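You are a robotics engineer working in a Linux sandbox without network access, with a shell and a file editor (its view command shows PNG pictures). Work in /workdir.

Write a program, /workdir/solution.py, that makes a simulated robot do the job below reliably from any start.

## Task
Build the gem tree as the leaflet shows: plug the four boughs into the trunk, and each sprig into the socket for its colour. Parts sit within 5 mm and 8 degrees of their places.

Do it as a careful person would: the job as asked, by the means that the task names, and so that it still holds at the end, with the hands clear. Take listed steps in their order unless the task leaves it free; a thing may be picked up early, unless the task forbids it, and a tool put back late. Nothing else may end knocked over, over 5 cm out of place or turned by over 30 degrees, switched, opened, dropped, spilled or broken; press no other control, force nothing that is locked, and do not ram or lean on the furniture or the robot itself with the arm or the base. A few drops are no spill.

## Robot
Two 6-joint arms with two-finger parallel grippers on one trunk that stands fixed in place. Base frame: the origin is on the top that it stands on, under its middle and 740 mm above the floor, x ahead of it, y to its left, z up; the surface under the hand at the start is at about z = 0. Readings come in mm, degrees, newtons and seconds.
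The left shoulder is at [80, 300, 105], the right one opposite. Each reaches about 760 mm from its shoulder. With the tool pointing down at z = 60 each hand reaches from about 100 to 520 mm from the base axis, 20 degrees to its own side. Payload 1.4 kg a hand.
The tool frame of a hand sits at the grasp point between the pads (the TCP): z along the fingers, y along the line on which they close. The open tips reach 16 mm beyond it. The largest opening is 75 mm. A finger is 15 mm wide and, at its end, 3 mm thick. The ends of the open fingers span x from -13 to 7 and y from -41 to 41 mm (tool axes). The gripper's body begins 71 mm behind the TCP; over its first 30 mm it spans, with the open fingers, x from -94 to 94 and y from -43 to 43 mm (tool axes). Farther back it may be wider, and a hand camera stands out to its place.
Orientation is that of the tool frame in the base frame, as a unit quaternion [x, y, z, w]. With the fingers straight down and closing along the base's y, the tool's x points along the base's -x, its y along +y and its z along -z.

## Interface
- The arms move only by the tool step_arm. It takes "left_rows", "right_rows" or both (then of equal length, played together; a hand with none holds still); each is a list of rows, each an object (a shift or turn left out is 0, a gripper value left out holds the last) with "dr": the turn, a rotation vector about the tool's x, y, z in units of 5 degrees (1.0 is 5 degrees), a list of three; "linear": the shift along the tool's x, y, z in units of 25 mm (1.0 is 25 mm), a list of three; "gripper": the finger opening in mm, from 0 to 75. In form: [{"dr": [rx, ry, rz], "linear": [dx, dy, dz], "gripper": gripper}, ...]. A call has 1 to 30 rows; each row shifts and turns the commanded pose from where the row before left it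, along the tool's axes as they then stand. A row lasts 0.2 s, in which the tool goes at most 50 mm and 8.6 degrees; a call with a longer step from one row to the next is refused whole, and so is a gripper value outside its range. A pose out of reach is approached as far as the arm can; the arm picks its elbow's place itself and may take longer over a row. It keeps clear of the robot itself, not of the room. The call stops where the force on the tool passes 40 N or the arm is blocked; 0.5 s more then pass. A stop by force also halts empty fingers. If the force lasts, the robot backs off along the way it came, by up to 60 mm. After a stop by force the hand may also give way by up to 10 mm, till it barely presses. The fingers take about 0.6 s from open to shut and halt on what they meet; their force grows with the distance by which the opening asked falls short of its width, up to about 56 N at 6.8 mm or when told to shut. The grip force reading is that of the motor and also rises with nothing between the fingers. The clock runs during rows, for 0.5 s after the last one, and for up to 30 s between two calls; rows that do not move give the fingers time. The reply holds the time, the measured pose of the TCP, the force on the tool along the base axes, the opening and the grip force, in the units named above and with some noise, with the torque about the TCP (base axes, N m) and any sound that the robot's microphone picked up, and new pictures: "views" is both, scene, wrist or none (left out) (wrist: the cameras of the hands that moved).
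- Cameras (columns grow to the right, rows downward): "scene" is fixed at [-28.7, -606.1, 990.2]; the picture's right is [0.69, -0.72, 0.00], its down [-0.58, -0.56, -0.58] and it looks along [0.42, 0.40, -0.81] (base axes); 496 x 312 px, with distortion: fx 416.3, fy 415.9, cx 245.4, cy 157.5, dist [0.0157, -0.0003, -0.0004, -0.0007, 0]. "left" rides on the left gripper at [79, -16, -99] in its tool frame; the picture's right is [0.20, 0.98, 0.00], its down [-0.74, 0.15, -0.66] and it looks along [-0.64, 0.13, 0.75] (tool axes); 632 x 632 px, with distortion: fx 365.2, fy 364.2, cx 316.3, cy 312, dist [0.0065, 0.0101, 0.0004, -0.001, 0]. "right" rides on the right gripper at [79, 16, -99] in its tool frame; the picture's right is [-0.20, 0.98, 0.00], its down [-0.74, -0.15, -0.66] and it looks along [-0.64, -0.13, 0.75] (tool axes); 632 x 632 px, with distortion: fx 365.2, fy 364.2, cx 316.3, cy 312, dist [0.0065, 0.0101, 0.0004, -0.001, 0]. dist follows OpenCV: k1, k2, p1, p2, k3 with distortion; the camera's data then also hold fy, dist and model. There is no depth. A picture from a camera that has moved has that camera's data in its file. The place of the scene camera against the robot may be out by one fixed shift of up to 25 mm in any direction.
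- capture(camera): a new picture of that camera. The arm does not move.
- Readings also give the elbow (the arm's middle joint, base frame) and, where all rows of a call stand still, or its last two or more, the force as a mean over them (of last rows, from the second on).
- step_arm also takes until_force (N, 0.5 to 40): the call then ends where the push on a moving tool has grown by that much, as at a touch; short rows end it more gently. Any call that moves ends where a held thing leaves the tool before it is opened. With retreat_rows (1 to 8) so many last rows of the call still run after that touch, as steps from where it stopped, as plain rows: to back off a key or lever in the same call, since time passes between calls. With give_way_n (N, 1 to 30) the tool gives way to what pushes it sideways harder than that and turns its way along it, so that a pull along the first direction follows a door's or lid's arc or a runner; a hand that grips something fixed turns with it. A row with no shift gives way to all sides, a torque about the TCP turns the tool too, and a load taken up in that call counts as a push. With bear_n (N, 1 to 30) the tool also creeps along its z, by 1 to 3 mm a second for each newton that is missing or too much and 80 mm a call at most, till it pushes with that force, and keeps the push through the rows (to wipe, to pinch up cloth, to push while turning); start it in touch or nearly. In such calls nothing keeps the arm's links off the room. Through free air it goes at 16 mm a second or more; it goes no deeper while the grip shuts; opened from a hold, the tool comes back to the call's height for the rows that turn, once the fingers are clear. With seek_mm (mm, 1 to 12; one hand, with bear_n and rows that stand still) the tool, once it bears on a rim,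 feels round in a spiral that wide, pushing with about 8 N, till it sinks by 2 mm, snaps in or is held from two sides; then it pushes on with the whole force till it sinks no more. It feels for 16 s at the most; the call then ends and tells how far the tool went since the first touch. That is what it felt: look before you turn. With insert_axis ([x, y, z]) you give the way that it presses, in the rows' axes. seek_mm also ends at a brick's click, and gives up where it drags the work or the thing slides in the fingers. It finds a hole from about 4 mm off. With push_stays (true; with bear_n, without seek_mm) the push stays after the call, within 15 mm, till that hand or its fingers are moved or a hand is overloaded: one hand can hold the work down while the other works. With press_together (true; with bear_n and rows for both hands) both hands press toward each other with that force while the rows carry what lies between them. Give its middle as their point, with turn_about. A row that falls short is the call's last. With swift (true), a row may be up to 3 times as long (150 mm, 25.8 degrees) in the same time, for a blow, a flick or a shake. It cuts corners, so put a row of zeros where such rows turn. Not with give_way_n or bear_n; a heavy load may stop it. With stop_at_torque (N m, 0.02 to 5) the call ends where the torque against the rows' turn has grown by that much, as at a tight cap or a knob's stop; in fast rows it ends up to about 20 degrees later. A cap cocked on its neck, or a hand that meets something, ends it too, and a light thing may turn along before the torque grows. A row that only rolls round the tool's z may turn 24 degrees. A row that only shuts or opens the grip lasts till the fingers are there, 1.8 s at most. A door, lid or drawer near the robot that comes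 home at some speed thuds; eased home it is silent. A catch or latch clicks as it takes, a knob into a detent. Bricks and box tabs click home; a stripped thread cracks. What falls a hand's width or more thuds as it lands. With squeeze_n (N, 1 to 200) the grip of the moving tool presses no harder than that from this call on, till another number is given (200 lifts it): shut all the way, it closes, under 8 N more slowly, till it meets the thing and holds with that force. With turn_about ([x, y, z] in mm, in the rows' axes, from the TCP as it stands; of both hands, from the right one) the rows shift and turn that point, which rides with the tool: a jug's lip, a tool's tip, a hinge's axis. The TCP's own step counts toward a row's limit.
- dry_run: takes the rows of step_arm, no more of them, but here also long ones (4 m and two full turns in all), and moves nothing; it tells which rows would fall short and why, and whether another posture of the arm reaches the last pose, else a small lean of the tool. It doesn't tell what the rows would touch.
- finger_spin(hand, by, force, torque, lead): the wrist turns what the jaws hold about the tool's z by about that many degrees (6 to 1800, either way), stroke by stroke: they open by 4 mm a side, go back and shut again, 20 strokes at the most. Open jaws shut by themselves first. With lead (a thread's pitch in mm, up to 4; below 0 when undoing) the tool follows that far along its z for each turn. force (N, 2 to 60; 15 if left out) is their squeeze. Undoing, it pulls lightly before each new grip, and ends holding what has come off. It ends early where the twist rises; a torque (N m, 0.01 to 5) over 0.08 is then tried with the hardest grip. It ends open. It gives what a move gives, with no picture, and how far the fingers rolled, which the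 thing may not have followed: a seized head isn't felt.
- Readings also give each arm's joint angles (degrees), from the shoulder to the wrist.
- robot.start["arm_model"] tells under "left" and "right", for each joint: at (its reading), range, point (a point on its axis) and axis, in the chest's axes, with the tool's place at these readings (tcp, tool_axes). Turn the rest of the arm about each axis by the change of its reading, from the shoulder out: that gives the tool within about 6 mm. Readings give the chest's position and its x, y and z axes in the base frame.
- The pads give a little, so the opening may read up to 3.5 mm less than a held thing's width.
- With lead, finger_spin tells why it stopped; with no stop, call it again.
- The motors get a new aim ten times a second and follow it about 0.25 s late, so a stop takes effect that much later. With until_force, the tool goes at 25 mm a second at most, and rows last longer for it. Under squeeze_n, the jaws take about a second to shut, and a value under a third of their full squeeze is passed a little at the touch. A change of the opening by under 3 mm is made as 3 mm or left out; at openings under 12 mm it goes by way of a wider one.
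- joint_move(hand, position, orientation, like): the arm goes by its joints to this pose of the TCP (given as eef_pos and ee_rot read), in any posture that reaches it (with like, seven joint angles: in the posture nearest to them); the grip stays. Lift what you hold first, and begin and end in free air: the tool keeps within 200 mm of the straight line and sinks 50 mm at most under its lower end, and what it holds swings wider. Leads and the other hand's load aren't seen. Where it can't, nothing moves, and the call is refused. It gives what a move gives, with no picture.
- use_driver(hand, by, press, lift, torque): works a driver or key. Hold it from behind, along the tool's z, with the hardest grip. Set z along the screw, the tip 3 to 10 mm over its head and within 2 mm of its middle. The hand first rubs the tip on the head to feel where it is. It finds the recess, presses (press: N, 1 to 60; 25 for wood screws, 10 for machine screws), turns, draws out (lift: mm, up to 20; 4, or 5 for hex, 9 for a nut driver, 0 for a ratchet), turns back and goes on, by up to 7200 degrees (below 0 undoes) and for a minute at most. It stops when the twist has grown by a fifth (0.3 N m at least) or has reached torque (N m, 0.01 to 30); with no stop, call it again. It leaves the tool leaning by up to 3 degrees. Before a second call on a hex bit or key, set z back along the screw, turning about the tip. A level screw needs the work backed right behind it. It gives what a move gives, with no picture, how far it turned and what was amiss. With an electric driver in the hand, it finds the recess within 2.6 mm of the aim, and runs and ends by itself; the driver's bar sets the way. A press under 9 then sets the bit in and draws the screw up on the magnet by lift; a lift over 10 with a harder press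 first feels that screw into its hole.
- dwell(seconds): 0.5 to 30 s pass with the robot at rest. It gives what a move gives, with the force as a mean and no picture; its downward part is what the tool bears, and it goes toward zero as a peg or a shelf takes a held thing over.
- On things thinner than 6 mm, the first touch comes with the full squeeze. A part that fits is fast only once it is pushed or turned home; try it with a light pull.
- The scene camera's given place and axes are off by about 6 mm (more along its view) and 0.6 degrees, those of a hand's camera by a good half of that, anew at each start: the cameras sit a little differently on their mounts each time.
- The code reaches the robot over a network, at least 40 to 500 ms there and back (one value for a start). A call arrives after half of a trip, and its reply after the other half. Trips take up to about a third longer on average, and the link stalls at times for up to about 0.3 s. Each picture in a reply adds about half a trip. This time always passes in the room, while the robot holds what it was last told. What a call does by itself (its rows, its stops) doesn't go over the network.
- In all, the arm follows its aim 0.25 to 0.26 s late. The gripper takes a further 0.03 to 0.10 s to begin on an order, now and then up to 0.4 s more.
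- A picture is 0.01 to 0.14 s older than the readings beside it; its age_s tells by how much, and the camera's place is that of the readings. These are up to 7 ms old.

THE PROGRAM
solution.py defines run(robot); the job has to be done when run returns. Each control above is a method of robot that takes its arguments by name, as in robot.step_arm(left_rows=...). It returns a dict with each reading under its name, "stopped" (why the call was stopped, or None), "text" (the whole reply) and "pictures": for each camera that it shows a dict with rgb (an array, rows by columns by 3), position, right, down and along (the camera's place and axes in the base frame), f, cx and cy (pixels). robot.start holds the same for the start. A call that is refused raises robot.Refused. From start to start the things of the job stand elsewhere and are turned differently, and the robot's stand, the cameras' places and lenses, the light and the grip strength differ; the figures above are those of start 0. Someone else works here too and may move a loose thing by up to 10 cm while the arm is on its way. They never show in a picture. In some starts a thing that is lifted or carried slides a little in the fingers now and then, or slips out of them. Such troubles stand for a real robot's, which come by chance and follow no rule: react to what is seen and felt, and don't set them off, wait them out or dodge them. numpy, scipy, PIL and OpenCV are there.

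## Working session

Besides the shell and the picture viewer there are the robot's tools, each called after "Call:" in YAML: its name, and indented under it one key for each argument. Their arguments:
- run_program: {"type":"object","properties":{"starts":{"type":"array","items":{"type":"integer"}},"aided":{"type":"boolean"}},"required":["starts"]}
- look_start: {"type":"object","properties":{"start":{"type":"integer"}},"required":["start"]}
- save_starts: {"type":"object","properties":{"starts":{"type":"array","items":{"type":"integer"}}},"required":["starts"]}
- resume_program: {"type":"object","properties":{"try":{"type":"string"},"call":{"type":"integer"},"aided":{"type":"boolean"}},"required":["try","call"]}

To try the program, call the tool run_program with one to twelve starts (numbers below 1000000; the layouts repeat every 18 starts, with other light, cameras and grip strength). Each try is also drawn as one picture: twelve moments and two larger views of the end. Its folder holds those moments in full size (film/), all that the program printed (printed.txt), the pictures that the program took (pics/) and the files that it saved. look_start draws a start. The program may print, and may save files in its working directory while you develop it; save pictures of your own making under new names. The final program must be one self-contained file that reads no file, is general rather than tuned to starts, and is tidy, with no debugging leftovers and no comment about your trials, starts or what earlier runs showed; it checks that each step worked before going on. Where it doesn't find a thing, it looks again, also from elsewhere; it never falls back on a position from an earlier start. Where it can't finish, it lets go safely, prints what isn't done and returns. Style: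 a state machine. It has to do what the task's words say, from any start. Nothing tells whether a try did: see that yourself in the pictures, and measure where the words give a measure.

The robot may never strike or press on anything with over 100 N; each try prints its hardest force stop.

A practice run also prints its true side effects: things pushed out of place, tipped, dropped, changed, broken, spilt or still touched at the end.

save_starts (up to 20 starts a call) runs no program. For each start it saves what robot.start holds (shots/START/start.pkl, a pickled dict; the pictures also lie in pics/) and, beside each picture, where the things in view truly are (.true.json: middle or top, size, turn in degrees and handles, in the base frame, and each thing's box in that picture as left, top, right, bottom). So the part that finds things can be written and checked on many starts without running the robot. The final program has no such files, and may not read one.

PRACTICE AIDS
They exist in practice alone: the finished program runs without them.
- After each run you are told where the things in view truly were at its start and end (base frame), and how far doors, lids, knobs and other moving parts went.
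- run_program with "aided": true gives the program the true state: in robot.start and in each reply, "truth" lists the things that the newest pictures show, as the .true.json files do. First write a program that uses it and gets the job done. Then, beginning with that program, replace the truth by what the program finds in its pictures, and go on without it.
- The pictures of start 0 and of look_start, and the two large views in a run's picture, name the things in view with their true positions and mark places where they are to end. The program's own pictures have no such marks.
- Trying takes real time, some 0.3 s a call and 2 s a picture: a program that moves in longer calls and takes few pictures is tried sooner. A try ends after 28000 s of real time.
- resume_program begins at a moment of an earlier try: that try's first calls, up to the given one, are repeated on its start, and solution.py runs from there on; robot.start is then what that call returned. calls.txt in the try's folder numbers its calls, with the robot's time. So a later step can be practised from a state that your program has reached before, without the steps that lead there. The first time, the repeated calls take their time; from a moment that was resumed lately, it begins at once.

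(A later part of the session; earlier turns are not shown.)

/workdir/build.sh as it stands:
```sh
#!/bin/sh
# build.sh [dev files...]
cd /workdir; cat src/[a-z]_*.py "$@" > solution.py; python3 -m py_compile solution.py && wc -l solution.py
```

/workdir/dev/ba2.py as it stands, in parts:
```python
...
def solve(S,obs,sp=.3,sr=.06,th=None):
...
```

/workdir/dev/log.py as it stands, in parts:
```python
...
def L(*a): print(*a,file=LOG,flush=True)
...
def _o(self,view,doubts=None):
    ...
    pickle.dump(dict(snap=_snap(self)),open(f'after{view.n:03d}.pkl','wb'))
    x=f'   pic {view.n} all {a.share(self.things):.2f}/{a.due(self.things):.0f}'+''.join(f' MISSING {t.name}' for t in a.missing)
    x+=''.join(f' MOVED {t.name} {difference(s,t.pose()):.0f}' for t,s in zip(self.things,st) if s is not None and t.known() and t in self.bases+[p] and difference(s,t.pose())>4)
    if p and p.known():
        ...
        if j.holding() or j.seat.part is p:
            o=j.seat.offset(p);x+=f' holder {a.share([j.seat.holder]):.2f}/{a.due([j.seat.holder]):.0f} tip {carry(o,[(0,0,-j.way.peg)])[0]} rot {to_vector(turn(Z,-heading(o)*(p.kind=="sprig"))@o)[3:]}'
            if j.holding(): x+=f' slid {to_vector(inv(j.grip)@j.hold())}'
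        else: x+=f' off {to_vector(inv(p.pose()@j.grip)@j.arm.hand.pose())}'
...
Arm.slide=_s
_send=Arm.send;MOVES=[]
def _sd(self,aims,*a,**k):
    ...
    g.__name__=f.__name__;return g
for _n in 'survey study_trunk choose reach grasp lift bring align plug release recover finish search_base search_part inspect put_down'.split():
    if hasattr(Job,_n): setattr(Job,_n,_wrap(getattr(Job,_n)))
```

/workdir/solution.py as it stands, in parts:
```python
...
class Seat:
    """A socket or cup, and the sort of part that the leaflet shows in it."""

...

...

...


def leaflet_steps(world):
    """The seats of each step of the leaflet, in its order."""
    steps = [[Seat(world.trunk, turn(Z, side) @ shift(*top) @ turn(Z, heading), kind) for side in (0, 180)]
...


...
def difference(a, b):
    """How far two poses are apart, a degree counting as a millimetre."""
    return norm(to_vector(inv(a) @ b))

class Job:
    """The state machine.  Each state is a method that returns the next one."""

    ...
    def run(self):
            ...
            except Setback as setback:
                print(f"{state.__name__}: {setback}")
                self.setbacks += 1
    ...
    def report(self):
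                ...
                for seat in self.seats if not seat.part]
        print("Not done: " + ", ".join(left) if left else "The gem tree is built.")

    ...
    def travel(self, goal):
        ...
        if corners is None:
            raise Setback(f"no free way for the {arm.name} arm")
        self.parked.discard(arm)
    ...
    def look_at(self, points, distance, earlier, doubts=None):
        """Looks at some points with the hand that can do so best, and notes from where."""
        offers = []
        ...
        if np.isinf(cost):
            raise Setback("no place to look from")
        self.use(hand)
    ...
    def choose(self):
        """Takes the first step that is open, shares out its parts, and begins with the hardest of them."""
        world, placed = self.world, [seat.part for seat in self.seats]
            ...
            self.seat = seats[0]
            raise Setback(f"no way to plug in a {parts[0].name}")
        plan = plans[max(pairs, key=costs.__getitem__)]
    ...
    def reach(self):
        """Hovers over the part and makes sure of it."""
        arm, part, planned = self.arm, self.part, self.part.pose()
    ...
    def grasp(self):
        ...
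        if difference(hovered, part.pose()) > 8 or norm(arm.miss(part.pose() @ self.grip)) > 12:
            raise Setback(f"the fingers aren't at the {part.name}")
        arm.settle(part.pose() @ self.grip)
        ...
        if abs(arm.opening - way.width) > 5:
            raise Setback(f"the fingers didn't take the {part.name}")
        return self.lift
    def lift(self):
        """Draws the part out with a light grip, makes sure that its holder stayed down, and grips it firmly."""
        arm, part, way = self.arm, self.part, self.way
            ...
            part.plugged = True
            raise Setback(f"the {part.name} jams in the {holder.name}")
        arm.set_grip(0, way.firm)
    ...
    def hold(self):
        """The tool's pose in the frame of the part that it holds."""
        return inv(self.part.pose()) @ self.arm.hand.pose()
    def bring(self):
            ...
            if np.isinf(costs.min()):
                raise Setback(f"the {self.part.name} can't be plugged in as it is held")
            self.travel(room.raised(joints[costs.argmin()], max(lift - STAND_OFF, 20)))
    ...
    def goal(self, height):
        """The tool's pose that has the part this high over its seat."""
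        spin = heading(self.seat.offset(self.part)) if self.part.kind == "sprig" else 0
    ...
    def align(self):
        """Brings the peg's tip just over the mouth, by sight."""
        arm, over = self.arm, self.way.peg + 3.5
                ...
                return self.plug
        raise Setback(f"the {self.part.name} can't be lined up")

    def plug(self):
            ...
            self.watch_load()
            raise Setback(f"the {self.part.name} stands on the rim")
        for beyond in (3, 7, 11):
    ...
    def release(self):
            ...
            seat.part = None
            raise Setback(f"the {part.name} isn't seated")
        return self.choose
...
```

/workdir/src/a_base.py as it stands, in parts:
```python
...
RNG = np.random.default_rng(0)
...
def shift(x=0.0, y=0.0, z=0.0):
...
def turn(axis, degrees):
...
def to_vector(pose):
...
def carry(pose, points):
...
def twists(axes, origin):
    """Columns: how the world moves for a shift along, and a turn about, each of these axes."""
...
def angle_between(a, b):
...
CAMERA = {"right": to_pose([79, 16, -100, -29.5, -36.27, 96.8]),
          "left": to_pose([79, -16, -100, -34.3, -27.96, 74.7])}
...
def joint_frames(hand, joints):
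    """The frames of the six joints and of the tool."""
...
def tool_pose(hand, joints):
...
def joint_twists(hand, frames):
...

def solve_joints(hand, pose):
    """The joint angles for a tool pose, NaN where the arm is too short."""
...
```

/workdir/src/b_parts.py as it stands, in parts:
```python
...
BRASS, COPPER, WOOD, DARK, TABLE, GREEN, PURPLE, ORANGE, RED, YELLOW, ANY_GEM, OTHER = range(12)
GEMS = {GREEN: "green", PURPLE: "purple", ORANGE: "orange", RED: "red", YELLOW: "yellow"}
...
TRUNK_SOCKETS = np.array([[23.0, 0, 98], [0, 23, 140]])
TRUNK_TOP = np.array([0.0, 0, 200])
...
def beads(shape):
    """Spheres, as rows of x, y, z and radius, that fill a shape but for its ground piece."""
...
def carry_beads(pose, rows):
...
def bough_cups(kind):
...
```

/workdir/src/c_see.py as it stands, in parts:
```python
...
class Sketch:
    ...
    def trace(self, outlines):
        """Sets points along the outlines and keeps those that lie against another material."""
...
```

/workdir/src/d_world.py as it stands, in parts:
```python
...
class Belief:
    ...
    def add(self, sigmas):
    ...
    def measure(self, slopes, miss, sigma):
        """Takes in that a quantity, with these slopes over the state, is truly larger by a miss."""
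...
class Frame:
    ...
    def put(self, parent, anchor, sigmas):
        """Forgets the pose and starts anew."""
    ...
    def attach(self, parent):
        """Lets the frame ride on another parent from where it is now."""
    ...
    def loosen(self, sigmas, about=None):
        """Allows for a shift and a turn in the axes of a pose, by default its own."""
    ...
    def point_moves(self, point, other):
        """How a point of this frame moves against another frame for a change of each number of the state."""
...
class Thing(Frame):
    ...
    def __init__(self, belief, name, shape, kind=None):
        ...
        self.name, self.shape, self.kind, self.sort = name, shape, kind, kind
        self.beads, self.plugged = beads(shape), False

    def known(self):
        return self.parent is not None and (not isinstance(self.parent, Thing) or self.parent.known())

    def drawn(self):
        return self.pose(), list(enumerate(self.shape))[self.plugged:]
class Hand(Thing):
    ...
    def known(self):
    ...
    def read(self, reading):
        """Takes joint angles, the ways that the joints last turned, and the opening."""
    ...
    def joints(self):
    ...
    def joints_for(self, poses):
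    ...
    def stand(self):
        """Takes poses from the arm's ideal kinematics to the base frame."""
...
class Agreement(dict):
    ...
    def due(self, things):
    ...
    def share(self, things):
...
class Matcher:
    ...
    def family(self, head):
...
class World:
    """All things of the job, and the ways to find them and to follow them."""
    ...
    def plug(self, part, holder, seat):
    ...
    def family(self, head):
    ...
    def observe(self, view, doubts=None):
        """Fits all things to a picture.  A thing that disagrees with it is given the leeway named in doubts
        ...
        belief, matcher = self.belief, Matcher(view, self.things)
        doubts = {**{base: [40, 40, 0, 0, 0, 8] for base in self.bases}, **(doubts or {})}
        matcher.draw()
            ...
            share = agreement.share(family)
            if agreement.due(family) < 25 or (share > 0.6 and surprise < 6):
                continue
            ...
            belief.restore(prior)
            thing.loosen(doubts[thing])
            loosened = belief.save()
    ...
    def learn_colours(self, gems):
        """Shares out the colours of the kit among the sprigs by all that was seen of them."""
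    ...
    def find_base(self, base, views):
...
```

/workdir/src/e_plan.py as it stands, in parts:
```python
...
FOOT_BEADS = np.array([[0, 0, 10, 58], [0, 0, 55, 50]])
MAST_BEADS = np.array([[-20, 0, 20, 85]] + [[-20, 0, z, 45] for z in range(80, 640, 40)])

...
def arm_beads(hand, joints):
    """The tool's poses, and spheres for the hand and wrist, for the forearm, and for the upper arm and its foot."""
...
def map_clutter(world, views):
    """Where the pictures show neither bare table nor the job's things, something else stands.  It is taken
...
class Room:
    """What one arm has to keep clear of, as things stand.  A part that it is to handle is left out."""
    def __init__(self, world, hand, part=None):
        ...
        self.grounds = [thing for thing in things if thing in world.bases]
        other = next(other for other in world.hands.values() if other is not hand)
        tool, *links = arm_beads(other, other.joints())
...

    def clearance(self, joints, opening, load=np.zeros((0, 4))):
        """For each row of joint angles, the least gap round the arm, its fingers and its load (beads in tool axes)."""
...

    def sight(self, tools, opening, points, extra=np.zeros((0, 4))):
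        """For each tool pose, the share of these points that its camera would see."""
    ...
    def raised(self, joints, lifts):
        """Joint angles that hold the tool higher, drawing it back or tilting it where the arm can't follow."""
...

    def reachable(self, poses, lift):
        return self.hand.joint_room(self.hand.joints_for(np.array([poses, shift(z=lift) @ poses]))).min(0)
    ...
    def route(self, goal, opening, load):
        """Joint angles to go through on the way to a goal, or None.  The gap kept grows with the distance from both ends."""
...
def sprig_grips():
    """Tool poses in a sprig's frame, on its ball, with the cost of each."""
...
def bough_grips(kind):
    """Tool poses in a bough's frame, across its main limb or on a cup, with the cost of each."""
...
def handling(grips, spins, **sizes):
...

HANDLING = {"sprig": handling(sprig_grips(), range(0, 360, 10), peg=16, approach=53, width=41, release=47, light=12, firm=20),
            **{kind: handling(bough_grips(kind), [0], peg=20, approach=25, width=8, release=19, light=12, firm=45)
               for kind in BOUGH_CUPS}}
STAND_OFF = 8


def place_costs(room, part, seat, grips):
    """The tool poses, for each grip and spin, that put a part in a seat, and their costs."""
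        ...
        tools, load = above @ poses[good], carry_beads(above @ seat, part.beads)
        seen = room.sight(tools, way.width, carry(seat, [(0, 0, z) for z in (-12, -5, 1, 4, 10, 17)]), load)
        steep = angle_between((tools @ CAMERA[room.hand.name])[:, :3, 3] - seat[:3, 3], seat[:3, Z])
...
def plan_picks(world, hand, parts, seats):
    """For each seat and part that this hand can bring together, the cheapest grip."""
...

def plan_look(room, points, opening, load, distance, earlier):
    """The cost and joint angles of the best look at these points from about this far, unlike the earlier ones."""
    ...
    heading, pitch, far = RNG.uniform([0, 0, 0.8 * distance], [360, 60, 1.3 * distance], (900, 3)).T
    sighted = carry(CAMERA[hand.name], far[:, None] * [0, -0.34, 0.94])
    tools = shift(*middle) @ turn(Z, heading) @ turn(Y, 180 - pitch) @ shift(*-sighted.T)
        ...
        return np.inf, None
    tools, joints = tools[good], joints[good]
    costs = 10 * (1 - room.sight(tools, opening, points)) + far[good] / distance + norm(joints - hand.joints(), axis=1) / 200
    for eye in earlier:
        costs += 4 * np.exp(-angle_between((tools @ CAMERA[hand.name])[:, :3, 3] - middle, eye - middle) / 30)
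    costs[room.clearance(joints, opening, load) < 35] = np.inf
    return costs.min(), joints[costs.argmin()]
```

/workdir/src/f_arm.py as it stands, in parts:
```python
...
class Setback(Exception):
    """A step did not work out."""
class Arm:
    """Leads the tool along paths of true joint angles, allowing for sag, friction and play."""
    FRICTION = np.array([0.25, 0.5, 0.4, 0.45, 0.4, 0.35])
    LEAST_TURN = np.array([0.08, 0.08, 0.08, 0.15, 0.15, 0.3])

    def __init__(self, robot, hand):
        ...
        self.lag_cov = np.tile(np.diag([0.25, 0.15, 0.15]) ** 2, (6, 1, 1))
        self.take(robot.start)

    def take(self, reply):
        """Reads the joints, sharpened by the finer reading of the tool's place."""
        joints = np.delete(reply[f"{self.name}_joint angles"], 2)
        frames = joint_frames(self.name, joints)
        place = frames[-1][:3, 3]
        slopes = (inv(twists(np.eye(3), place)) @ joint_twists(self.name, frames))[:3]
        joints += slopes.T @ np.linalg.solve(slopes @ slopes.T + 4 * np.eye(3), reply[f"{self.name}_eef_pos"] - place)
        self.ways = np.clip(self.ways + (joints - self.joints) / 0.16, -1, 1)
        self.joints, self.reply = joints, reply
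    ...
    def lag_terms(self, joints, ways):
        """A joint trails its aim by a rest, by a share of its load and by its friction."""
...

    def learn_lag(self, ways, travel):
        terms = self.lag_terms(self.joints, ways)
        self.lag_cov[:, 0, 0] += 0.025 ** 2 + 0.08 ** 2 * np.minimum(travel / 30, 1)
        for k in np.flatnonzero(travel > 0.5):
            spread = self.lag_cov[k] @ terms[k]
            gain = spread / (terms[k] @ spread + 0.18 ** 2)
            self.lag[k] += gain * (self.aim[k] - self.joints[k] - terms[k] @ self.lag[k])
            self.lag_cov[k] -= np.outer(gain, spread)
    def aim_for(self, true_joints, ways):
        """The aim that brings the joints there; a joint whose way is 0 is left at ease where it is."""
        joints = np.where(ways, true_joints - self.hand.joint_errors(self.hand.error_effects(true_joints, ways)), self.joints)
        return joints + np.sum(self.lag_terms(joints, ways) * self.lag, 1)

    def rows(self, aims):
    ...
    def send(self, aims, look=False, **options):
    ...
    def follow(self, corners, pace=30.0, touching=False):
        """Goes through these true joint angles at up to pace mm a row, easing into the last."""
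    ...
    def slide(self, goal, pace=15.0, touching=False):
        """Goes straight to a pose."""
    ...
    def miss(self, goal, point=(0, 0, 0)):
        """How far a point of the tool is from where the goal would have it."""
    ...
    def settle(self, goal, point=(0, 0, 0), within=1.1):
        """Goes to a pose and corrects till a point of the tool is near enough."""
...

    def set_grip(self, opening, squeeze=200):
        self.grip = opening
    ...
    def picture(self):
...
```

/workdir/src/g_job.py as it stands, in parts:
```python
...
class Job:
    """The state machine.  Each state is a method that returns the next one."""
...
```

```bash
cd /workdir; cat > dev/e8.py <<'E'


def run(robot):
    import pickle
    np.set_printoptions(precision=2,suppress=True,linewidth=200)
    j=Job(robot);arm=j.arm;h=arm.hand;D=[]
    def P(x=0,y=0,z=0): return shift(270+x,-300+y,z)@turn(Y,160)@turn(Z,20)
    def rec(n):
        arm.take(robot.dwell(seconds=1.5));D.append((n,arm.aim.copy(),arm.joints.copy(),arm.force,np.array(arm.reply['right_wrist_torque'])))
        print(n,tool_pose('right',arm.aim)[:3,3],tool_pose('right',arm.joints)[:3,3],arm.aim-arm.joints,arm.force)
    arm.set_grip(0,20);arm.slide(P(z=100));arm.slide(P(z=30));rec('free')
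    for x,y,z in [(0,0,8),(0,0,0),(0,0,-10),(10,0,-10),(-10,0,-10),(0,10,-10),(0,-10,-10),(0,0,-18),(14,0,-18),(-14,0,-18),(0,14,-18),(0,-14,-18),(0,0,40)]:
        arm.slide(P(x,y,z),5,touching=True);rec((x,y,z))
    pickle.dump(D,open('d.pkl','wb'))
    def down(d,n): 
        v=tool_pose('right',arm.aim)[:3,:3].T@[0,0,d/25];return [{'linear':v.tolist()}]*n
    def show(n,r): arm.take(r);print(n,r['stopped'],r['right_eef_pos'],arm.joints,arm.force)
    print('aim',tool_pose('right',arm.aim)[:3,3],arm.aim)
    show('stop',robot.step_arm(right_rows=down(-4,20),until_force=5))
    show('still',robot.step_arm(right_rows=down(0,3)))
    show('up40',robot.step_arm(right_rows=down(4,10)))
    show('up60',robot.step_arm(right_rows=down(4,5)))
    show('down20',robot.step_arm(right_rows=down(-4,5)))
    T=P(z=80);q=Rotation.from_matrix(T[:3,:3]).as_quat();print('want',T[:3,3],solve_joints('right',T))
    show('jm',robot.joint_move(hand='right',position=T[:3,3].tolist(),orientation=q.tolist()));print(arm.reply['text'][:300])
    arm.aim=solve_joints('right',T)
    for d in (20,-20,20,-20): show(f'then {d}',robot.step_arm(right_rows=down(d/5,5)))
E
./build.sh dev/e8.py
```

```text
1676 solution.py
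```

Call:
run_program:
  starts: [0]

```text
start 0: the program crashed; ended at 29 s after 11 calls; force stops 1, the hardest at 43 N; side effects: none; picture: runs/012_start0/film.png
truly, at the start (base frame, mm): copper trunk on its stone middle [401.0, -200.0, 100.0], turned -106.0 degrees; long copper bough middle [362.0, -435.0, 36.0], turned -97.0 degrees; long copper bough middle [525.0, -455.0, 36.0], turned -97.0 degrees; short copper bough middle [443.0, -447.0, 37.0], turned 83.0 degrees; short copper bough middle [606.0, -467.0, 37.0], turned 83.0 degrees; yellow citrine sprig middle [246.0, 62.0, 36.0], turned -102.0 degrees; purple amethyst sprig middle [126.0, 87.0, 36.0], turned -102.0 degrees; green aventurine sprig middle [305.0, 50.0, 36.0], turned -102.0 degrees; green aventurine sprig middle [174.0, 16.0, 36.0], turned -102.0 degrees; purple amethyst sprig middle [377.0, 96.0, 36.0], turned -102.0 degrees; green aventurine sprig middle [198.0, 134.0, 36.0], turned -102.0 degrees; green aventurine sprig middle [233.0, 4.0, 36.0], turned -102.0 degrees; red garnet sprig middle [365.0, 37.0, 36.0], turned -102.0 degrees; orange carnelian sprig middle [114.0, 29.0, 36.0], turned -102.0 degrees; orange carnelian sprig middle [318.0, 109.0, 36.0], turned -102.0 degrees; red garnet sprig middle [186.0, 75.0, 36.0], turned -102.0 degrees
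truly, at the end (base frame, mm): copper trunk on its stone middle [401.0, -200.0, 100.0], turned -106.0 degrees; long copper bough middle [362.0, -435.0, 36.0], turned -97.0 degrees; long copper bough middle [525.0, -455.0, 36.0], turned -97.0 degrees; short copper bough middle [443.0, -447.0, 37.0], turned 83.0 degrees; short copper bough middle [606.0, -467.0, 37.0], turned 83.0 degrees; yellow citrine sprig middle [246.0, 62.0, 36.0], turned -102.0 degrees; purple amethyst sprig middle [126.0, 87.0, 36.0], turned -102.0 degrees; green aventurine sprig middle [305.0, 50.0, 36.0], turned -102.0 degrees; green aventurine sprig middle [174.0, 16.0, 36.0], turned -102.0 degrees; purple amethyst sprig middle [377.0, 96.0, 36.0], turned -102.0 degrees; green aventurine sprig middle [198.0, 134.0, 36.0], turned -102.0 degrees; green aventurine sprig middle [233.0, 4.0, 36.0], turned -102.0 degrees; red garnet sprig middle [365.0, 37.0, 36.0], turned -102.0 degrees; orange carnelian sprig middle [114.0, 29.0, 36.0], turned -102.0 degrees; orange carnelian sprig middle [318.0, 109.0, 36.0], turned -102.0 degrees; red garnet sprig middle [186.0, 75.0, 36.0], turned -102.0 degrees
free [ 269.97 -303.24   25.33] [ 270.54 -301.9    29.06] [-0.23  0.31  0.68 -0.89  0.22  0.14] [-0.1  0.3  0.4]
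(0, 0, 8) [ 270.5  -297.94    4.24] [ 271.26 -300.59   14.94] [ 0.33  1.14  1.97 -3.1  -0.47  0.04] [-4.4 -0.9 13.3]
(0, 0, 0) [ 270.3  -297.94   -3.7 ] [ 270.86 -300.76   13.52] [ 0.36  2.17  2.96 -5.1  -0.5   0.04] [-6.8 -1.2 20.9]
(0, 0, -10) [ 270.05 -297.93  -13.6 ] [ 269.79 -300.62   11.8 ] [ 0.3   3.57  4.22 -7.93 -0.55  0.03] [-12.1  -2.4  34.8]
Traceback (most recent call last):
  File "solution.py", line 1662, in run
    arm.slide(P(x,y,z),5,touching=True);rec((x,y,z))
    ~~~~~~~~~^^^^^^^^^^^^^^^^^^^^^^^^^^
  File "solution.py", line 1291, in slide
    self.follow(corners, pace, touching)
    ~~~~~~~~~~~^^^^^^^^^^^^^^^^^^^^^^^^^
  File "solution.py", line 1279, in follow
    self.send(aims)
    ~~~~~~~~~^^^^^^
  File "solution.py", line 1259, in send
    raise Setback(f"the {self.name} arm was stopped: {self.reply['stopped']}")
<run_path>.Setback: the right arm was stopped: stopped in row 8 (right hand): the force on the tool passed its limit at 43 N (the readings are from after the stop); the commanded pose is now the measured one
```

```bash
cd /workdir/dev; python3 - <<'E'
from lib import *
T=shift(270,-300,12)@turn(Y,160)@turn(Z,20);q0=solve_joints('right',T)
for dq,F in (([0.33,1.14,1.97,-3.1,-0.47,0.04],[-4.4,-0.9,13.3]),([0.36,2.17,2.96,-5.1,-0.5,0.04],[-6.8,-1.2,20.9]),([0.3,3.57,4.22,-7.93,-0.55,0.03],[-12.1,-2.4,34.8])):
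    fr=joint_frames('right',q0);tip=carry(fr[-1],[(0,0,14)])[0];J=inv(twists(np.eye(3),tip))@joint_twists('right',fr)
    tau=-np.degrees(J[:3].T@F)*1e-3;print(q0,tau,np.array(dq)/tau)
E
```

```text
[ -4.48 -18.23 146.28  32.    88.47  15.79] [ 0.19  2.12  2.14 -0.47  0.01  0.03] [  1.71   0.54   0.92   6.6  -41.67   1.29]
[ -4.48 -18.23 146.28  32.    88.47  15.79] [ 0.26  3.35  3.4  -0.71  0.06  0.04] [ 1.4   0.65  0.87  7.14 -8.74  1.05]
[ -4.48 -18.23 146.28  32.    88.47  15.79] [ 0.52  5.5   5.39 -1.38  0.02  0.09] [  0.58   0.65   0.78   5.76 -33.34   0.33]
```

```bash
cd /workdir; python3 - <<'E'
def edit(p,*pairs):
    s=open(p).read()
    for a,b in pairs:
        if isinstance(a,tuple):
            i=s.index(a[0]);j=s.index(a[1],i);s=s[:i]+b+s[j:]
        else:
            assert s.count(a)==1,(p,a,s.count(a));s=s.replace(a,b)
    open(p,'w').write(s)
open('dev/ed.py','w').write('''def edit(p,*pairs):
    p='/workdir/'+p;s=open(p).read()
    for a,b in pairs:
        if isinstance(a,tuple):
            i=s.index(a[0]);j=s.index(a[1],i) if a[1] else len(s);s=s[:i]+b+s[j:]
        else:
            assert s.count(a)==1,(p,a,s.count(a));s=s.replace(a,b)
    open(p,'w').write(s)
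''')
edit('src/a_base.py',('''def solve_joints''','''def point_slopes(hand, joints, point=(0, 0, 0)):
    """How far a point of the tool moves for a degree of each joint."""
    frames = joint_frames(hand, joints)
    return (inv(twists(np.eye(3), carry(frames[-1], [point])[0])) @ joint_twists(hand, frames))[:3]


def solve_joints'''))
edit('src/f_arm.py',
('''    LEAST_TURN''','''    SOFTNESS = np.array([0.72, 0.72, 0.72, 5.7, 5.7, 5.7])  # degrees for each N m
    LEAST_TURN'''),
('''        self.take(robot.start)
''','''        self.weight, self.weight_at = 0.0, np.zeros(3)
        self.take(robot.start)
'''),
(('''        frames = joint_frames(self.name, joints)
        place''','''        self.ways = np.clip'''),'''        slopes, finer = point_slopes(self.name, joints), reply[f"{self.name}_eef_pos"] - tool_pose(self.name, joints)[:3, 3]
        joints += slopes.T @ np.linalg.solve(slopes @ slopes.T + 4 * np.eye(3), finer)
'''),
('''    def learn_lag''','''    def bend(self, joints, point, force):
        """How far the aim must lead the joints for a point of the tool to push with a force."""
        return self.SOFTNESS * np.degrees(point_slopes(self.name, joints, point).T @ force) / 1000

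    def lead(self, joints, ways):
        return np.sum(self.lag_terms(joints, ways) * self.lag, 1) + self.bend(joints, self.weight_at, [0, 0, self.weight])

    def learn_lag'''),
('''        terms = self.lag_terms(self.joints, ways)
''','''        terms, misses = self.lag_terms(self.joints, ways), self.aim - self.joints - self.lead(self.joints, ways)
'''),
('np.flatnonzero(travel > 0.5)','np.flatnonzero(ways)'),
('''gain * (self.aim[k] - self.joints[k] - terms[k] @ self.lag[k])''','gain * misses[k]'),
('''        return joints + np.sum(self.lag_terms(joints, ways) * self.lag, 1)
''','''        return joints + self.lead(joints, ways)
'''),
('''    def set_grip''','''    def stir(self, point, push=2.5, sideways=1.5):
        """Presses a point of the tool down, leaning to all sides in turn, so that it slips down a chamfer."""
        joints = self.hand.joints()
        down = self.hand.joints_for(shift(z=-1) @ self.hand.pose()) - joints
        sinking = self.aim_for(joints, np.sign(down) * (abs(down) > 0.02))
        forces = [[sideways * np.cos(a), sideways * np.sin(a), -push] for a in np.radians(np.arange(0, 541, 45))]
        self.send([sinking + self.bend(joints, point, force) for force in forces + [[0, 0, -push]]])

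    def set_grip'''))
edit('src/d_world.py',
('''{base: [40, 40, 0, 0, 0, 8] for base in self.bases}''','''{base: ([40, 40, 0, 0, 0, 8], None) for base in self.bases}'''),
('thing.loosen(doubts[thing])','thing.loosen(*doubts[thing])'),
('''(share > 0.6 and surprise < 6):''','''(share > (0.6 if thing in self.bases else 0.85) and surprise < 5):'''),
('''        self.beads, self.plugged = beads(shape), False
''','''        self.beads, self.plugged = beads(shape), False

    def middle(self):
        """About where its weight acts, in its own frame."""
        return np.average(self.beads[:, :3], 0, self.beads[:, 3] ** 2)
'''))
edit('src/e_plan.py',
(('''        other = next(other''','''    def clearance'''),'''        self.beads = np.vstack([carry_beads(thing.pose(), thing.beads) for thing in things] + [MAST_BEADS])
        for other in world.hands.values():
            if other is not hand:
                self.reserve(other, other.joints())

    def reserve(self, other, joints, load=NO_LOAD):
        """Keeps room for the other arm at these joint angles."""
        tool, *links = arm_beads(other, joints)
        self.beads = np.vstack([self.beads, *links, carry_beads(tool, np.vstack([FINGER_BEADS, load]))])

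'''),
('''MAST_BEADS = np''','''FINGER_BEADS = np.array([[0, 0, 4, 14], [-8, 0, -18, 30], [-32, 0, -48, 48]])
NO_LOAD = np.zeros((0, 4))
MAST_BEADS = np'''),
('load=np.zeros((0, 4))','load=NO_LOAD'),('extra=np.zeros((0, 4))','extra=NO_LOAD'),
('''    def reachable(''','''    def overlook(self, pose, lift, opening, load, points):
        """Joint angles for a lift above a pose, drawn back as far as it takes to keep some points in sight."""
        backs = np.array([0, 0.3, 0.6, 0.9])
        x, y = -lift * np.outer((pose @ CAMERA[self.hand.name])[:2, Z], backs)
        joints = self.hand.joints_for(shift(x, y) @ pose)
        joints = self.raised(np.where(np.isnan(joints).any(1, keepdims=True), joints[0], joints), lift)
        seen = self.sight(self.hand.stand() @ tool_pose(self.hand.name, joints), opening, points)
        return joints[np.argmax(seen - 0.1 * backs + np.minimum(self.clearance(joints, opening, load), 25) / 10)]

    def reachable('''),
(('HANDLING = {','STAND_OFF ='),'''HANDLING = {
    "sprig": handling(sprig_grips(), range(0, 360, 10), peg=16, approach=53, width=40, release=47, firm=35, weight=0.25),
    "long": handling(bough_grips("long"), [0], peg=20, approach=25, width=8, release=19, firm=45, weight=0.7),
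    "short": handling(bough_grips("short"), [0], peg=20, approach=25, width=8, release=19, firm=45, weight=0.55)}
LIGHT_SQUEEZE = 12
MOUTH = np.array([(0, 0, z) for z in (-12, -5, 1, 4, 10, 17)])  # what is to be seen at a seat, in its frame
'''),
('carry(seat, [(0, 0, z) for z in (-12, -5, 1, 4, 10, 17)])','carry(seat, MOUTH)'),
(('def plan_look',None) if False else ('def plan_look','    sighted ='),'''def plan_look(room, points, opening, distance, earlier):
    """The cost and joint angles of the best look at these points from about this far, unlike the earlier ones."""
    hand, middle = room.hand, points.mean(0)
    heading, pitch, spread = RNG.uniform(0, [360, 60, 1], (1500, 3)).T
    far = distance * (0.85 + 1.8 * spread ** 2)
'''),
('''    tools, joints = tools[good], joints[good]
    costs = 10 * (1 - room.sight(tools, opening, points)) + far[good] / distance''','''    tools, joints = tools[good], joints[good]
    costs = 10 * (1 - room.sight(tools, opening, points)) + 2 * far[good] / distance'''),
('room.clearance(joints, opening, load) < 35','room.clearance(joints, opening) < 35'))
E
cat > src/g_job.py <<'E'


# ---------------------------------------------------------------- the job

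class Seat:
    """A socket or cup, and the sort of part that the leaflet shows in it."""

    def __init__(self, holder, place, sort):
        self.holder, self.place, self.sort = holder, place, sort
        self.part, self.failures = None, 0

    def pose(self):
        return self.holder.pose() @ self.place

    def offset(self, part):
        return inv(self.pose()) @ part.pose()


def leaflet_steps(world):
    """The seats of each step of the leaflet, in its order."""
    steps = [[Seat(world.trunk, turn(Z, side) @ shift(*top) @ turn(Z, heading), kind) for side in (0, 180)]
             for kind, top, heading in zip(("long", "short"), TRUNK_SOCKETS, (0, 90))]
    for kind, beside, at_tip in (("long", GREEN, PURPLE), ("short", ORANGE, RED)):
        boughs, cups = [bough for bough in world.boughs if bough.kind == kind], shift(*bough_cups(kind).T)
        steps.append([Seat(bough, cup, beside) for bough in boughs for cup in cups[:2]])
        steps.append([Seat(bough, cups[2], at_tip) for bough in boughs])
    return steps + [[Seat(world.trunk, shift(*TRUNK_TOP), YELLOW)]]


def tilt(pose):
    return angle_between(pose[:3, Z], np.eye(3)[Z])


def heading(pose):
    return np.degrees(np.arctan2(pose[Y, X] - pose[X, Y], pose[X, X] + pose[Y, Y]))


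def difference(a, b):
    """How far two poses are apart, a degree counting as a millimetre."""
    return norm(to_vector(inv(a) @ b))


class Job:
    """The state machine.  Each state is a method that returns the next one."""

    SWEEPS = [{"right": (-35, 0, 35, 70), "left": (70, 35, 0)}, {"right": (90, 52, 18, -18, -60), "left": (18, 52, 90)}]
    LOOKOUT = np.array([0.0, -27, 99, 80, 90, 0])
    PARKED = np.array([-45.0, -38, 92, 79, 90, 0])
    SEAT_TRIES = 10
    SETBACKS = 60

    def __init__(self, robot):
        self.world = World()
        self.arms = [Arm(robot, hand) for hand in self.world.hands.values()]
        self.arm, self.helper = self.arms
        self.steps = leaflet_steps(self.world)
        self.seats = sum(self.steps, [])
        self.part = self.seat = self.grip = self.way = None
        self.watching = False
        self.parked, self.strayed, self.setbacks = set(), list(self.world.bases), 0

    def run(self):
        state = self.raise_hands
        while state:
            try:
                state = state()
            except Setback as setback:
                print(f"{state.__name__}: {setback}")
                self.setbacks += 1
                state = self.recover if self.setbacks < self.SETBACKS else None
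        self.report()

    def report(self):
        left = [GEMS.get(seat.sort, seat.sort) + (" sprig" if seat.sort in GEMS else " bough")
                for seat in self.seats if not seat.part]
        print("Not done: " + ", ".join(left) if left else "The gem tree is built.")

    # -------- moving

    def holding(self):
        return self.part is not None and self.part.parent is self.arm.hand

    def hold(self):
        """The tool's pose in the frame of the part that it holds."""
        return inv(self.part.pose()) @ self.arm.hand.pose()

    def load(self, arm):
        return carry_beads(inv(self.hold()), self.part.beads) if arm is self.arm and self.holding() else NO_LOAD

    def room(self):
        return Room(self.world, self.arm.hand)

    def travel(self, arm, goal):
        corners = Room(self.world, arm.hand).route(goal, max(arm.opening, arm.grip), self.load(arm))
        if corners is None:
            raise Setback(f"no free way for the {arm.name} arm")
        self.parked.discard(arm)
        arm.follow(corners)

    def rise(self, height):
        self.arm.slide(shift(z=height) @ self.arm.hand.pose(), 7, touching=True)

    def park(self, arm):
        self.watching = False
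        if arm not in self.parked:
            self.travel(arm, self.PARKED)
            self.parked.add(arm)

    def use(self, hand):
        """Makes a hand the working one and gets the other out of its way."""
        if hand is not self.arm.hand:
            self.arm, self.helper = self.helper, self.arm
        self.park(self.helper)

    # -------- looking

    def look(self, arm, doubts=None):
        seen = self.world.observe(arm.picture(), doubts)
        self.strayed += [base for base in self.world.bases if base in seen.missing]
        if self.strayed:
            raise Setback(f"the {self.strayed[0].name} isn't where it was")
        self.world.learn_colours(seen.gems)
        return seen

    def look_at(self, points, distance, earlier, doubts=None):
        """Looks at some points with the hand that can do so best, and notes from where."""
        offers = [plan_look(Room(self.world, arm.hand), points, arm.opening, distance, earlier) + (arm.hand,)
                  for arm in self.arms]
        cost, joints, hand = min(offers, key=lambda offer: offer[0] + (offer[2] is not self.arm.hand))
        if np.isinf(cost):
            raise Setback("no place to look from")
        self.use(hand)
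        self.travel(self.arm, joints)
        earlier.append(hand.camera.pose()[:3, 3])
        return self.look(self.arm, doubts)

    def slide_doubt(self):
        """How far the held part may slide: mostly down, and round the grip."""
        return {self.part: ([1.5, 1.5, 6, 6, 6, 4], shift(*self.arm.hand.pose()[:3, 3]))}

    def watch_load(self):
        """Looks at the held part and its seat, with both hands if the other one is watching."""
        arm, part = self.arm, self.part
        part.loosen([0.15, 0.15, 0.6, 0.4, 0.4, 0.3], shift(*arm.hand.pose()[:3, 3]))
        seen = self.look(arm, self.slide_doubt())
        if part in seen.missing or abs(arm.opening - self.way.width) > 5:
            raise Setback(f"the {part.name} isn't in the fingers as it was")
        return self.look(self.helper, self.slide_doubt()) if self.watching else seen

    def post_helper(self, poses):
        """Has the free hand watch the seat from the side, clear of the working hand in these poses."""
        arm, helper = self.arm, self.helper
        room = Room(self.world, helper.hand)
        for pose in poses:
            room.reserve(arm.hand, arm.hand.joints_for(pose), self.load(arm))
        eye = (poses[-1] @ CAMERA[arm.name])[:3, 3]
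        cost, joints = plan_look(room, carry(self.seat.pose(), MOUTH), helper.opening, 200, [eye])
        if cost < 14:
            self.travel(helper, joints)
            self.watching = True
            self.look(helper, self.slide_doubt())

    # -------- the held part against its seat

    def peg_end(self):
        return np.array([0, 0, self.part.shape[0].points[:, Z].min()])

    def tip(self):
        """The end of the peg in the seat's frame."""
        return carry(self.seat.offset(self.part), [self.peg_end()])[0]

    def tip_doubt(self):
        """How unsure the peg's place over the seat is."""
        moves = self.part.point_moves(self.peg_end(), self.seat.holder)[:2]
        return np.sqrt(np.trace(moves @ self.world.belief.cov @ moves.T))

    def goal(self, height):
        """The tool's pose that has the part this high over its seat."""
        spin = heading(self.seat.offset(self.part)) if self.part.kind == "sprig" else 0
        return self.seat.pose() @ shift(z=height) @ turn(Z, spin) @ self.hold()

    def note_touch(self):
        """The peg stands at the mouth.  Its height tells what one camera can't: how far away it is."""
        part, eye, height = self.part, self.arm.hand.camera.pose(), self.tip()[Z]
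        ray = carry(part.pose(), [self.peg_end()])[0] - eye[:3, 3]
        along_ray = np.eye(4)
        along_ray[:3, :3] = np.linalg.svd(ray[None])[2].T
        part.loosen([2 * abs(height - np.clip(height, -2, 0)), 0, 0, 0, 0, 0], along_ray)
        self.world.belief.measure(part.point_moves(self.peg_end(), self.seat.holder)[Z], -0.7 - height, 0.7)

    # -------- states

    def raise_hands(self):
        for arm in self.arms:
            start = arm.hand.pose()
            rising = [shift(z=lift) @ start @ turn(Y, -lean) for lift, lean in ((25, 3), (75, 15), (120, 26))]
            arm.follow([*arm.hand.joints_for(np.array(rising)), self.LOOKOUT])
        return self.survey

    def survey(self):
        """Pans the cameras over the table till the trunk and both boards are found."""
        world, views = self.world, []
        if world.clutter:
            for arm in self.helper, self.arm:
                self.travel(arm, self.LOOKOUT)
        for base in self.strayed:
            base.parent = None
        for sweep in self.SWEEPS:
            for arm in self.arms:
                for pan in sweep[arm.name]:
                    arm.follow([self.LOOKOUT + [pan, 0, 0, 0, 0, 0]])
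                    views.append(arm.picture())
                arm.follow([self.LOOKOUT])
            for base in 2 * world.bases:
                if not base.known():
                    world.find_base(base, views)
            if all(base.known() for base in world.bases):
                break
        for view in views:
            world.learn_colours(world.observe(view).gems)
        world.clutter = map_clutter(world, views)
        for arm in self.arms:
            arm.take(arm.reply)
        self.strayed, self.watching = [], False
        if not all(base.known() for base in world.bases):
            return None
        return self.bring if self.holding() else self.study_trunk

    def study_trunk(self):
        earlier = []
        for _ in range(2):
            self.look_at(np.array([seat.pose()[:3, 3] for seat in self.seats if seat.holder is self.world.trunk]), 210, earlier)
        return self.choose

    def choose(self):
        """Takes the first step that is open, shares out its parts, and begins with the hardest of them."""
        world, placed = self.world, [seat.part for seat in self.seats]
        for step in self.steps:
            seats = [seat for seat in step if not seat.part and seat.failures < self.SEAT_TRIES
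                     and (seat.holder is world.trunk or seat.holder in placed)]
            parts = [part for part in world.things if part.sort == step[0].sort and part.known() and part not in placed]
            if seats and parts:
                break
        else:
            return self.finish
        if self.watching:
            self.park(self.helper)
        costs, plans = np.full((len(seats), len(parts)), 1e3), {}
        for arm in self.arms:
            for plan in plan_picks(world, arm.hand, parts, seats):
                pair, cost = (seats.index(plan.seat), parts.index(plan.part)), plan.cost + 1.5 * (arm is self.helper)
                if cost < costs[pair]:
                    costs[pair], plans[pair] = cost, plan
        pairs = [pair for pair in zip(*linear_sum_assignment(costs)) if pair in plans]
        if not pairs:
            self.seat = seats[0]
            raise Setback(f"no way to plug in a {parts[0].name}")
        plan = plans[max(pairs, key=costs.__getitem__)]
        self.part, self.seat, self.grip, self.way = plan.part, plan.seat, plan.grip, HANDLING[plan.part.kind]
        self.use(plan.hand)
        return self.reach

    def reach(self):
        """Hovers over the part and makes sure of it."""
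        arm, part, planned = self.arm, self.part, self.part.pose()
        arm.grip = self.way.approach
        self.travel(arm, self.room().overlook(planned @ self.grip, 55, arm.grip, NO_LOAD, carry(planned, MOUTH[2:])))
        self.look(arm)
        if difference(planned, part.pose()) > 15 or part.sort != self.seat.sort:
            return self.choose
        return self.grasp

    def grasp(self):
        arm, part, way, hovered = self.arm, self.part, self.way, self.part.pose()
        arm.slide(shift(z=way.peg + STAND_OFF) @ hovered @ self.grip)
        arm.slide(shift(z=4) @ hovered @ self.grip, 8)
        self.look(arm)
        if difference(hovered, part.pose()) > 8 or norm(arm.miss(part.pose() @ self.grip)) > 12:
            raise Setback(f"the fingers aren't at the {part.name}")
        arm.settle(part.pose() @ self.grip)
        arm.set_grip(0, LIGHT_SQUEEZE)
        if abs(arm.opening - way.width) > 5:
            raise Setback(f"the fingers didn't take the {part.name}")
        return self.lift

    def lift(self):
        """Draws the part out with a light grip, makes sure that its holder stayed down, and grips it firmly."""
        arm, part, way = self.arm, self.part, self.way
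        holder, hole, taken, start = part.parent, part.anchor, arm.hand.pose(), part.pose()
        part.attach(arm.hand)
        part.loosen([0.6, 0.6, 0.6, 1.5, 1.5, 1.5], taken)
        part.plugged = False
        arm.weight, arm.weight_at = way.weight, carry(inv(self.hold()), [part.middle()])[0]
        clear = shift(z=way.peg + STAND_OFF) @ taken
        arm.slide(clear, 6, touching=True)
        seen = self.world.observe(arm.picture(), self.slide_doubt())
        if seen.due([holder]) > 10 and seen.share([holder]) < 0.4 and arm.miss(clear)[Z] > 3:
            arm.weight = 0
            arm.slide(taken, 6, touching=True)
            part.put(holder, hole, self.world.IN_HOLE[part.kind])
            part.plugged = True
            raise Setback(f"the {part.name} jams in the {holder.name}")
        short = way.peg + STAND_OFF - (part.pose() - start)[Z, 3]
        if short > 3:
            self.rise(short + 3)
        arm.set_grip(0, way.firm)
        part.loosen([0.3, 0.3, 0.3, 1, 1, 1], arm.hand.pose())
        return self.bring

    def placing(self):
        """The best pose of the tool, as it holds the part, with the part in its seat."""
        hand = self.arm.hand
        poses, costs = place_costs(self.room(), self.part, self.seat.pose(), self.hold()[None])
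        costs = costs[0] + np.nan_to_num(norm(hand.joints_for(poses[0]) - hand.joints(), axis=1)) / 150
        if np.isinf(costs.min()):
            raise Setback(f"the {self.part.name} can't be plugged in as it is held")
        return poses[0, costs.argmin()]

    def bring(self):
        """Carries the part high over the tree and makes sure that the tree is where it was."""
        arm, seat, tree = self.arm, self.seat, self.world.family(self.world.trunk)
        self.park(self.helper)
        seated, before = self.placing(), seat.pose()
        top = max(carry_beads(thing.pose(), thing.beads)[:, 2:].sum(1).max() for thing in tree)
        lift = max(top + 15 - before[Z, 3], 30) + self.way.peg
        self.travel(arm, self.room().overlook(seated, lift, arm.opening, self.load(arm), carry(before, MOUTH)))
        if self.watch_load().due(tree) < 30:
            self.post_helper(shift(z=[60, 30, 0]) @ seated)
        return self.hover if difference(before, seat.pose()) < 12 else self.bring

    def hover(self):
        """Comes down to a little above the seat; gets the other hand to watch if one camera isn't enough."""
        arm, seated, before = self.arm, self.placing(), self.seat.pose()
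        self.travel(arm, self.room().raised(arm.hand.joints_for(shift(z=self.way.peg + STAND_OFF) @ seated), 15))
        self.watch_load()
        if difference(before, self.seat.pose()) > 12:
            return self.bring
        if not self.watching and (self.tip_doubt() > 1.2 or self.seat.failures > 1):
            self.post_helper(shift(z=[20, 0]) @ seated)
        return self.align

    def align(self):
        """Brings the peg's tip just over the mouth, by sight."""
        arm, over = self.arm, self.way.peg + 3.5
        for attempt in range(6):
            tip = carry(inv(self.hold()), [self.peg_end()])[0]
            arm.settle(self.goal(over), tip, 0.9)
            self.watch_load()
            apart = difference(arm.hand.pose(), self.goal(over))
            if apart > 15:
                return self.hover
            if norm(self.tip()[:2]) < 1 + 0.15 * attempt and apart < 3.5:
                return self.enter
        raise Setback(f"the {self.part.name} can't be lined up")

    def enter(self):
        """Lowers the peg into the mouth, and feels round if it catches on the chamfer."""
        arm, inside = self.arm, self.way.peg - 8
        arm.slide(self.goal(inside), 4, touching=True)
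        if arm.miss(self.goal(inside))[Z] > -3.5:
            return self.push_home
        self.watch_load()
        if self.tip()[Z] < -6:
            return self.push_home
        self.note_touch()
        if norm(self.tip()[:2]) < 3:
            height = self.tip()[Z]
            arm.stir(carry(inv(self.hold()), [self.peg_end()])[0])
            arm.slide(self.goal(inside), 4, touching=True)
            if self.tip()[Z] < height - 2.5:
                return self.push_home
        raise Setback(f"the {self.part.name} stands on the rim")

    def push_home(self):
        arm, part = self.arm, self.part
        arm.slide(self.goal(4), 5, touching=True)
        if arm.miss(self.goal(4))[Z] < -7:
            raise Setback(f"the {part.name} sticks in the mouth")
        for beyond in (3, 6, 9):
            arm.slide(self.goal(-beyond), 5, touching=True)
            part.loosen([0.4, 0.4, 1, 1, 1, 1])
            self.watch_load()
            offset = self.seat.offset(part)[:3, 3]
            if norm(offset[:2]) > 3.5 or offset[Z] < -3:
                break
            if offset[Z] < 2:
                return self.release
        raise Setback(f"the {part.name} didn't go home")

    def release(self):
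        arm, part, seat = self.arm, self.part, self.seat
        seated = arm.hand.pose()
        arm.set_grip(self.way.release)
        self.world.plug(part, seat.holder, seat.place)
        seat.part, arm.weight = part, 0
        arm.slide(shift(z=self.way.peg + STAND_OFF) @ seated, 8, touching=True)
        arm.follow([self.room().raised(arm.hand.joints(), 25)])
        seen = self.look(arm, {part: ([1, 1, 6, 4, 4, 4], None)})
        if part in seen.missing or seat.offset(part)[Z, 3] > 3.5:
            seat.part = None
            raise Setback(f"the {part.name} isn't seated")
        return self.choose

    def recover(self):
        """Backs off after a setback and sees where to go on."""
        arm = self.arm
        if self.seat and not self.strayed:
            self.seat.failures += 1
        if self.holding():
            arm.set_grip(0, self.way.firm)
            if abs(arm.opening - self.way.width) > 5:
                self.part.parent, arm.weight = None, 0
        if self.holding():
            tip = self.tip()
            if tip[Z] < STAND_OFF and norm(tip[:2]) < 15:
                self.rise(STAND_OFF + 2 - tip[Z])
        elif self.part:
            arm.set_grip(self.way.release)
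            if self.room().clearance(arm.hand.joints()[None], arm.opening)[0] < 10:
                self.rise(self.way.peg + STAND_OFF)
        if self.strayed:
            return self.survey
        if not self.holding():
            return self.choose
        if self.seat.failures >= self.SEAT_TRIES:
            return None
        return self.hover if norm(self.tip()) < 40 else self.bring

    def finish(self):
        for arm in self.arm, self.helper:
            self.park(arm)


def run(robot):
    Job(robot).run()
E
cd dev; python3 - <<'E'
from ed import edit
edit('dev/log.py',("'survey study_trunk choose reach grasp lift bring align plug release","'survey study_trunk choose reach grasp lift bring hover align enter push_home release"),
("x+=f' slid {to_vector(inv(j.grip)@j.hold())}'","x+=f' slid {to_vector(inv(j.grip)@j.hold())} doubt {j.tip_doubt():.2f}'"),
("x=f'   pic {view.n} all","x=f'   pic {view.n}{view.hand.name[0]} all"),
("_send=Arm.send","""_st=Arm.stir
def _str(self,*a,**k):
    t=JOB[0].tip();_st(self,*a,**k);L('     stir',t,'->',JOB[0].tip())
Arm.stir=_str
_send=Arm.send"""))
E
cd ..; echo "Job.SETBACKS=12" > dev/few.py; ./build.sh dev/log.py dev/few.py
```

```text
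1847 solution.py
```

Call:
run_program:
  starts: [0]

```text
start 0: the program ran to its end; ended at 845 s after 444 calls; force stops 0; side effects: gem red1 is still touched; gem orange0 is still touched; picture: runs/013_start0/film.png
truly, at the start (base frame, mm): copper trunk on its stone middle [401.0, -200.0, 100.0], turned -106.0 degrees; long copper bough middle [362.0, -435.0, 36.0], turned -97.0 degrees; long copper bough middle [525.0, -455.0, 36.0], turned -97.0 degrees; short copper bough middle [443.0, -447.0, 37.0], turned 83.0 degrees; short copper bough middle [606.0, -467.0, 37.0], turned 83.0 degrees; yellow citrine sprig middle [246.0, 62.0, 36.0], turned -102.0 degrees; purple amethyst sprig middle [126.0, 87.0, 36.0], turned -102.0 degrees; green aventurine sprig middle [305.0, 50.0, 36.0], turned -102.0 degrees; green aventurine sprig middle [174.0, 16.0, 36.0], turned -102.0 degrees; purple amethyst sprig middle [377.0, 96.0, 36.0], turned -102.0 degrees; green aventurine sprig middle [198.0, 134.0, 36.0], turned -102.0 degrees; green aventurine sprig middle [233.0, 4.0, 36.0], turned -102.0 degrees; red garnet sprig middle [365.0, 37.0, 36.0], turned -102.0 degrees; orange carnelian sprig middle [114.0, 29.0, 36.0], turned -102.0 degrees; orange carnelian sprig middle [318.0, 109.0, 36.0], turned -102.0 degrees; red garnet sprig middle [186.0, 75.0, 36.0], turned -102.0 degrees
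truly, at the end (base frame, mm): copper trunk on its stone middle [401.0, -200.0, 100.0], turned -106.0 degrees; long copper bough middle [370.0, -452.0, 41.0], turned -94.0 degrees; long copper bough middle [380.0, -267.0, 110.0], turned -106.0 degrees; short copper bough middle [462.0, -214.0, 153.0], turned -16.0 degrees; short copper bough middle [337.0, -179.0, 152.0], turned 164.0 degrees; purple amethyst sprig middle [126.0, 87.0, 36.0], turned -102.0 degrees; green aventurine sprig middle [174.0, 16.0, 36.0], turned -102.0 degrees; purple amethyst sprig middle [367.0, -317.0, 146.0], turned -116.0 degrees; green aventurine sprig middle [348.0, -264.0, 157.0], turned 153.0 degrees; green aventurine sprig middle [410.0, -281.0, 157.0], turned -136.0 degrees; orange carnelian sprig middle [346.0, -149.0, 201.0], turned 167.0 degrees; orange carnelian sprig middle [330.0, -209.0, 201.0], turned -97.0 degrees; red garnet sprig middle [302.0, -168.0, 189.0], turned 117.0 degrees; orange carnelian sprig middle [469.0, -184.0, 202.0], turned -146.0 degrees; orange carnelian sprig middle [452.0, -243.0, 202.0], turned -116.0 degrees; sprig block middle [246.0, 62.0, 11.0], turned -102.0 degrees
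grasp: the fingers didn't take the long bough
grasp: the fingers didn't take the long bough
lift: the right arm was stopped: stopped in row 6 (right hand): the held thing left the tool; the commanded pose is now the measured one
grasp: the fingers didn't take the short bough
grasp: the fingers didn't take the short bough
grasp: the fingers didn't take the short bough
grasp: the fingers didn't take the short bough
grasp: the fingers didn't take the short bough
grasp: the fingers didn't take the short bough
enter: the orange sprig stands on the rim
enter: the red sprig stands on the rim
push_home: the red sprig didn't go home
Not done: long bough, green sprig, green sprig, purple sprig, red sprig, red sprig, yellow sprig
```

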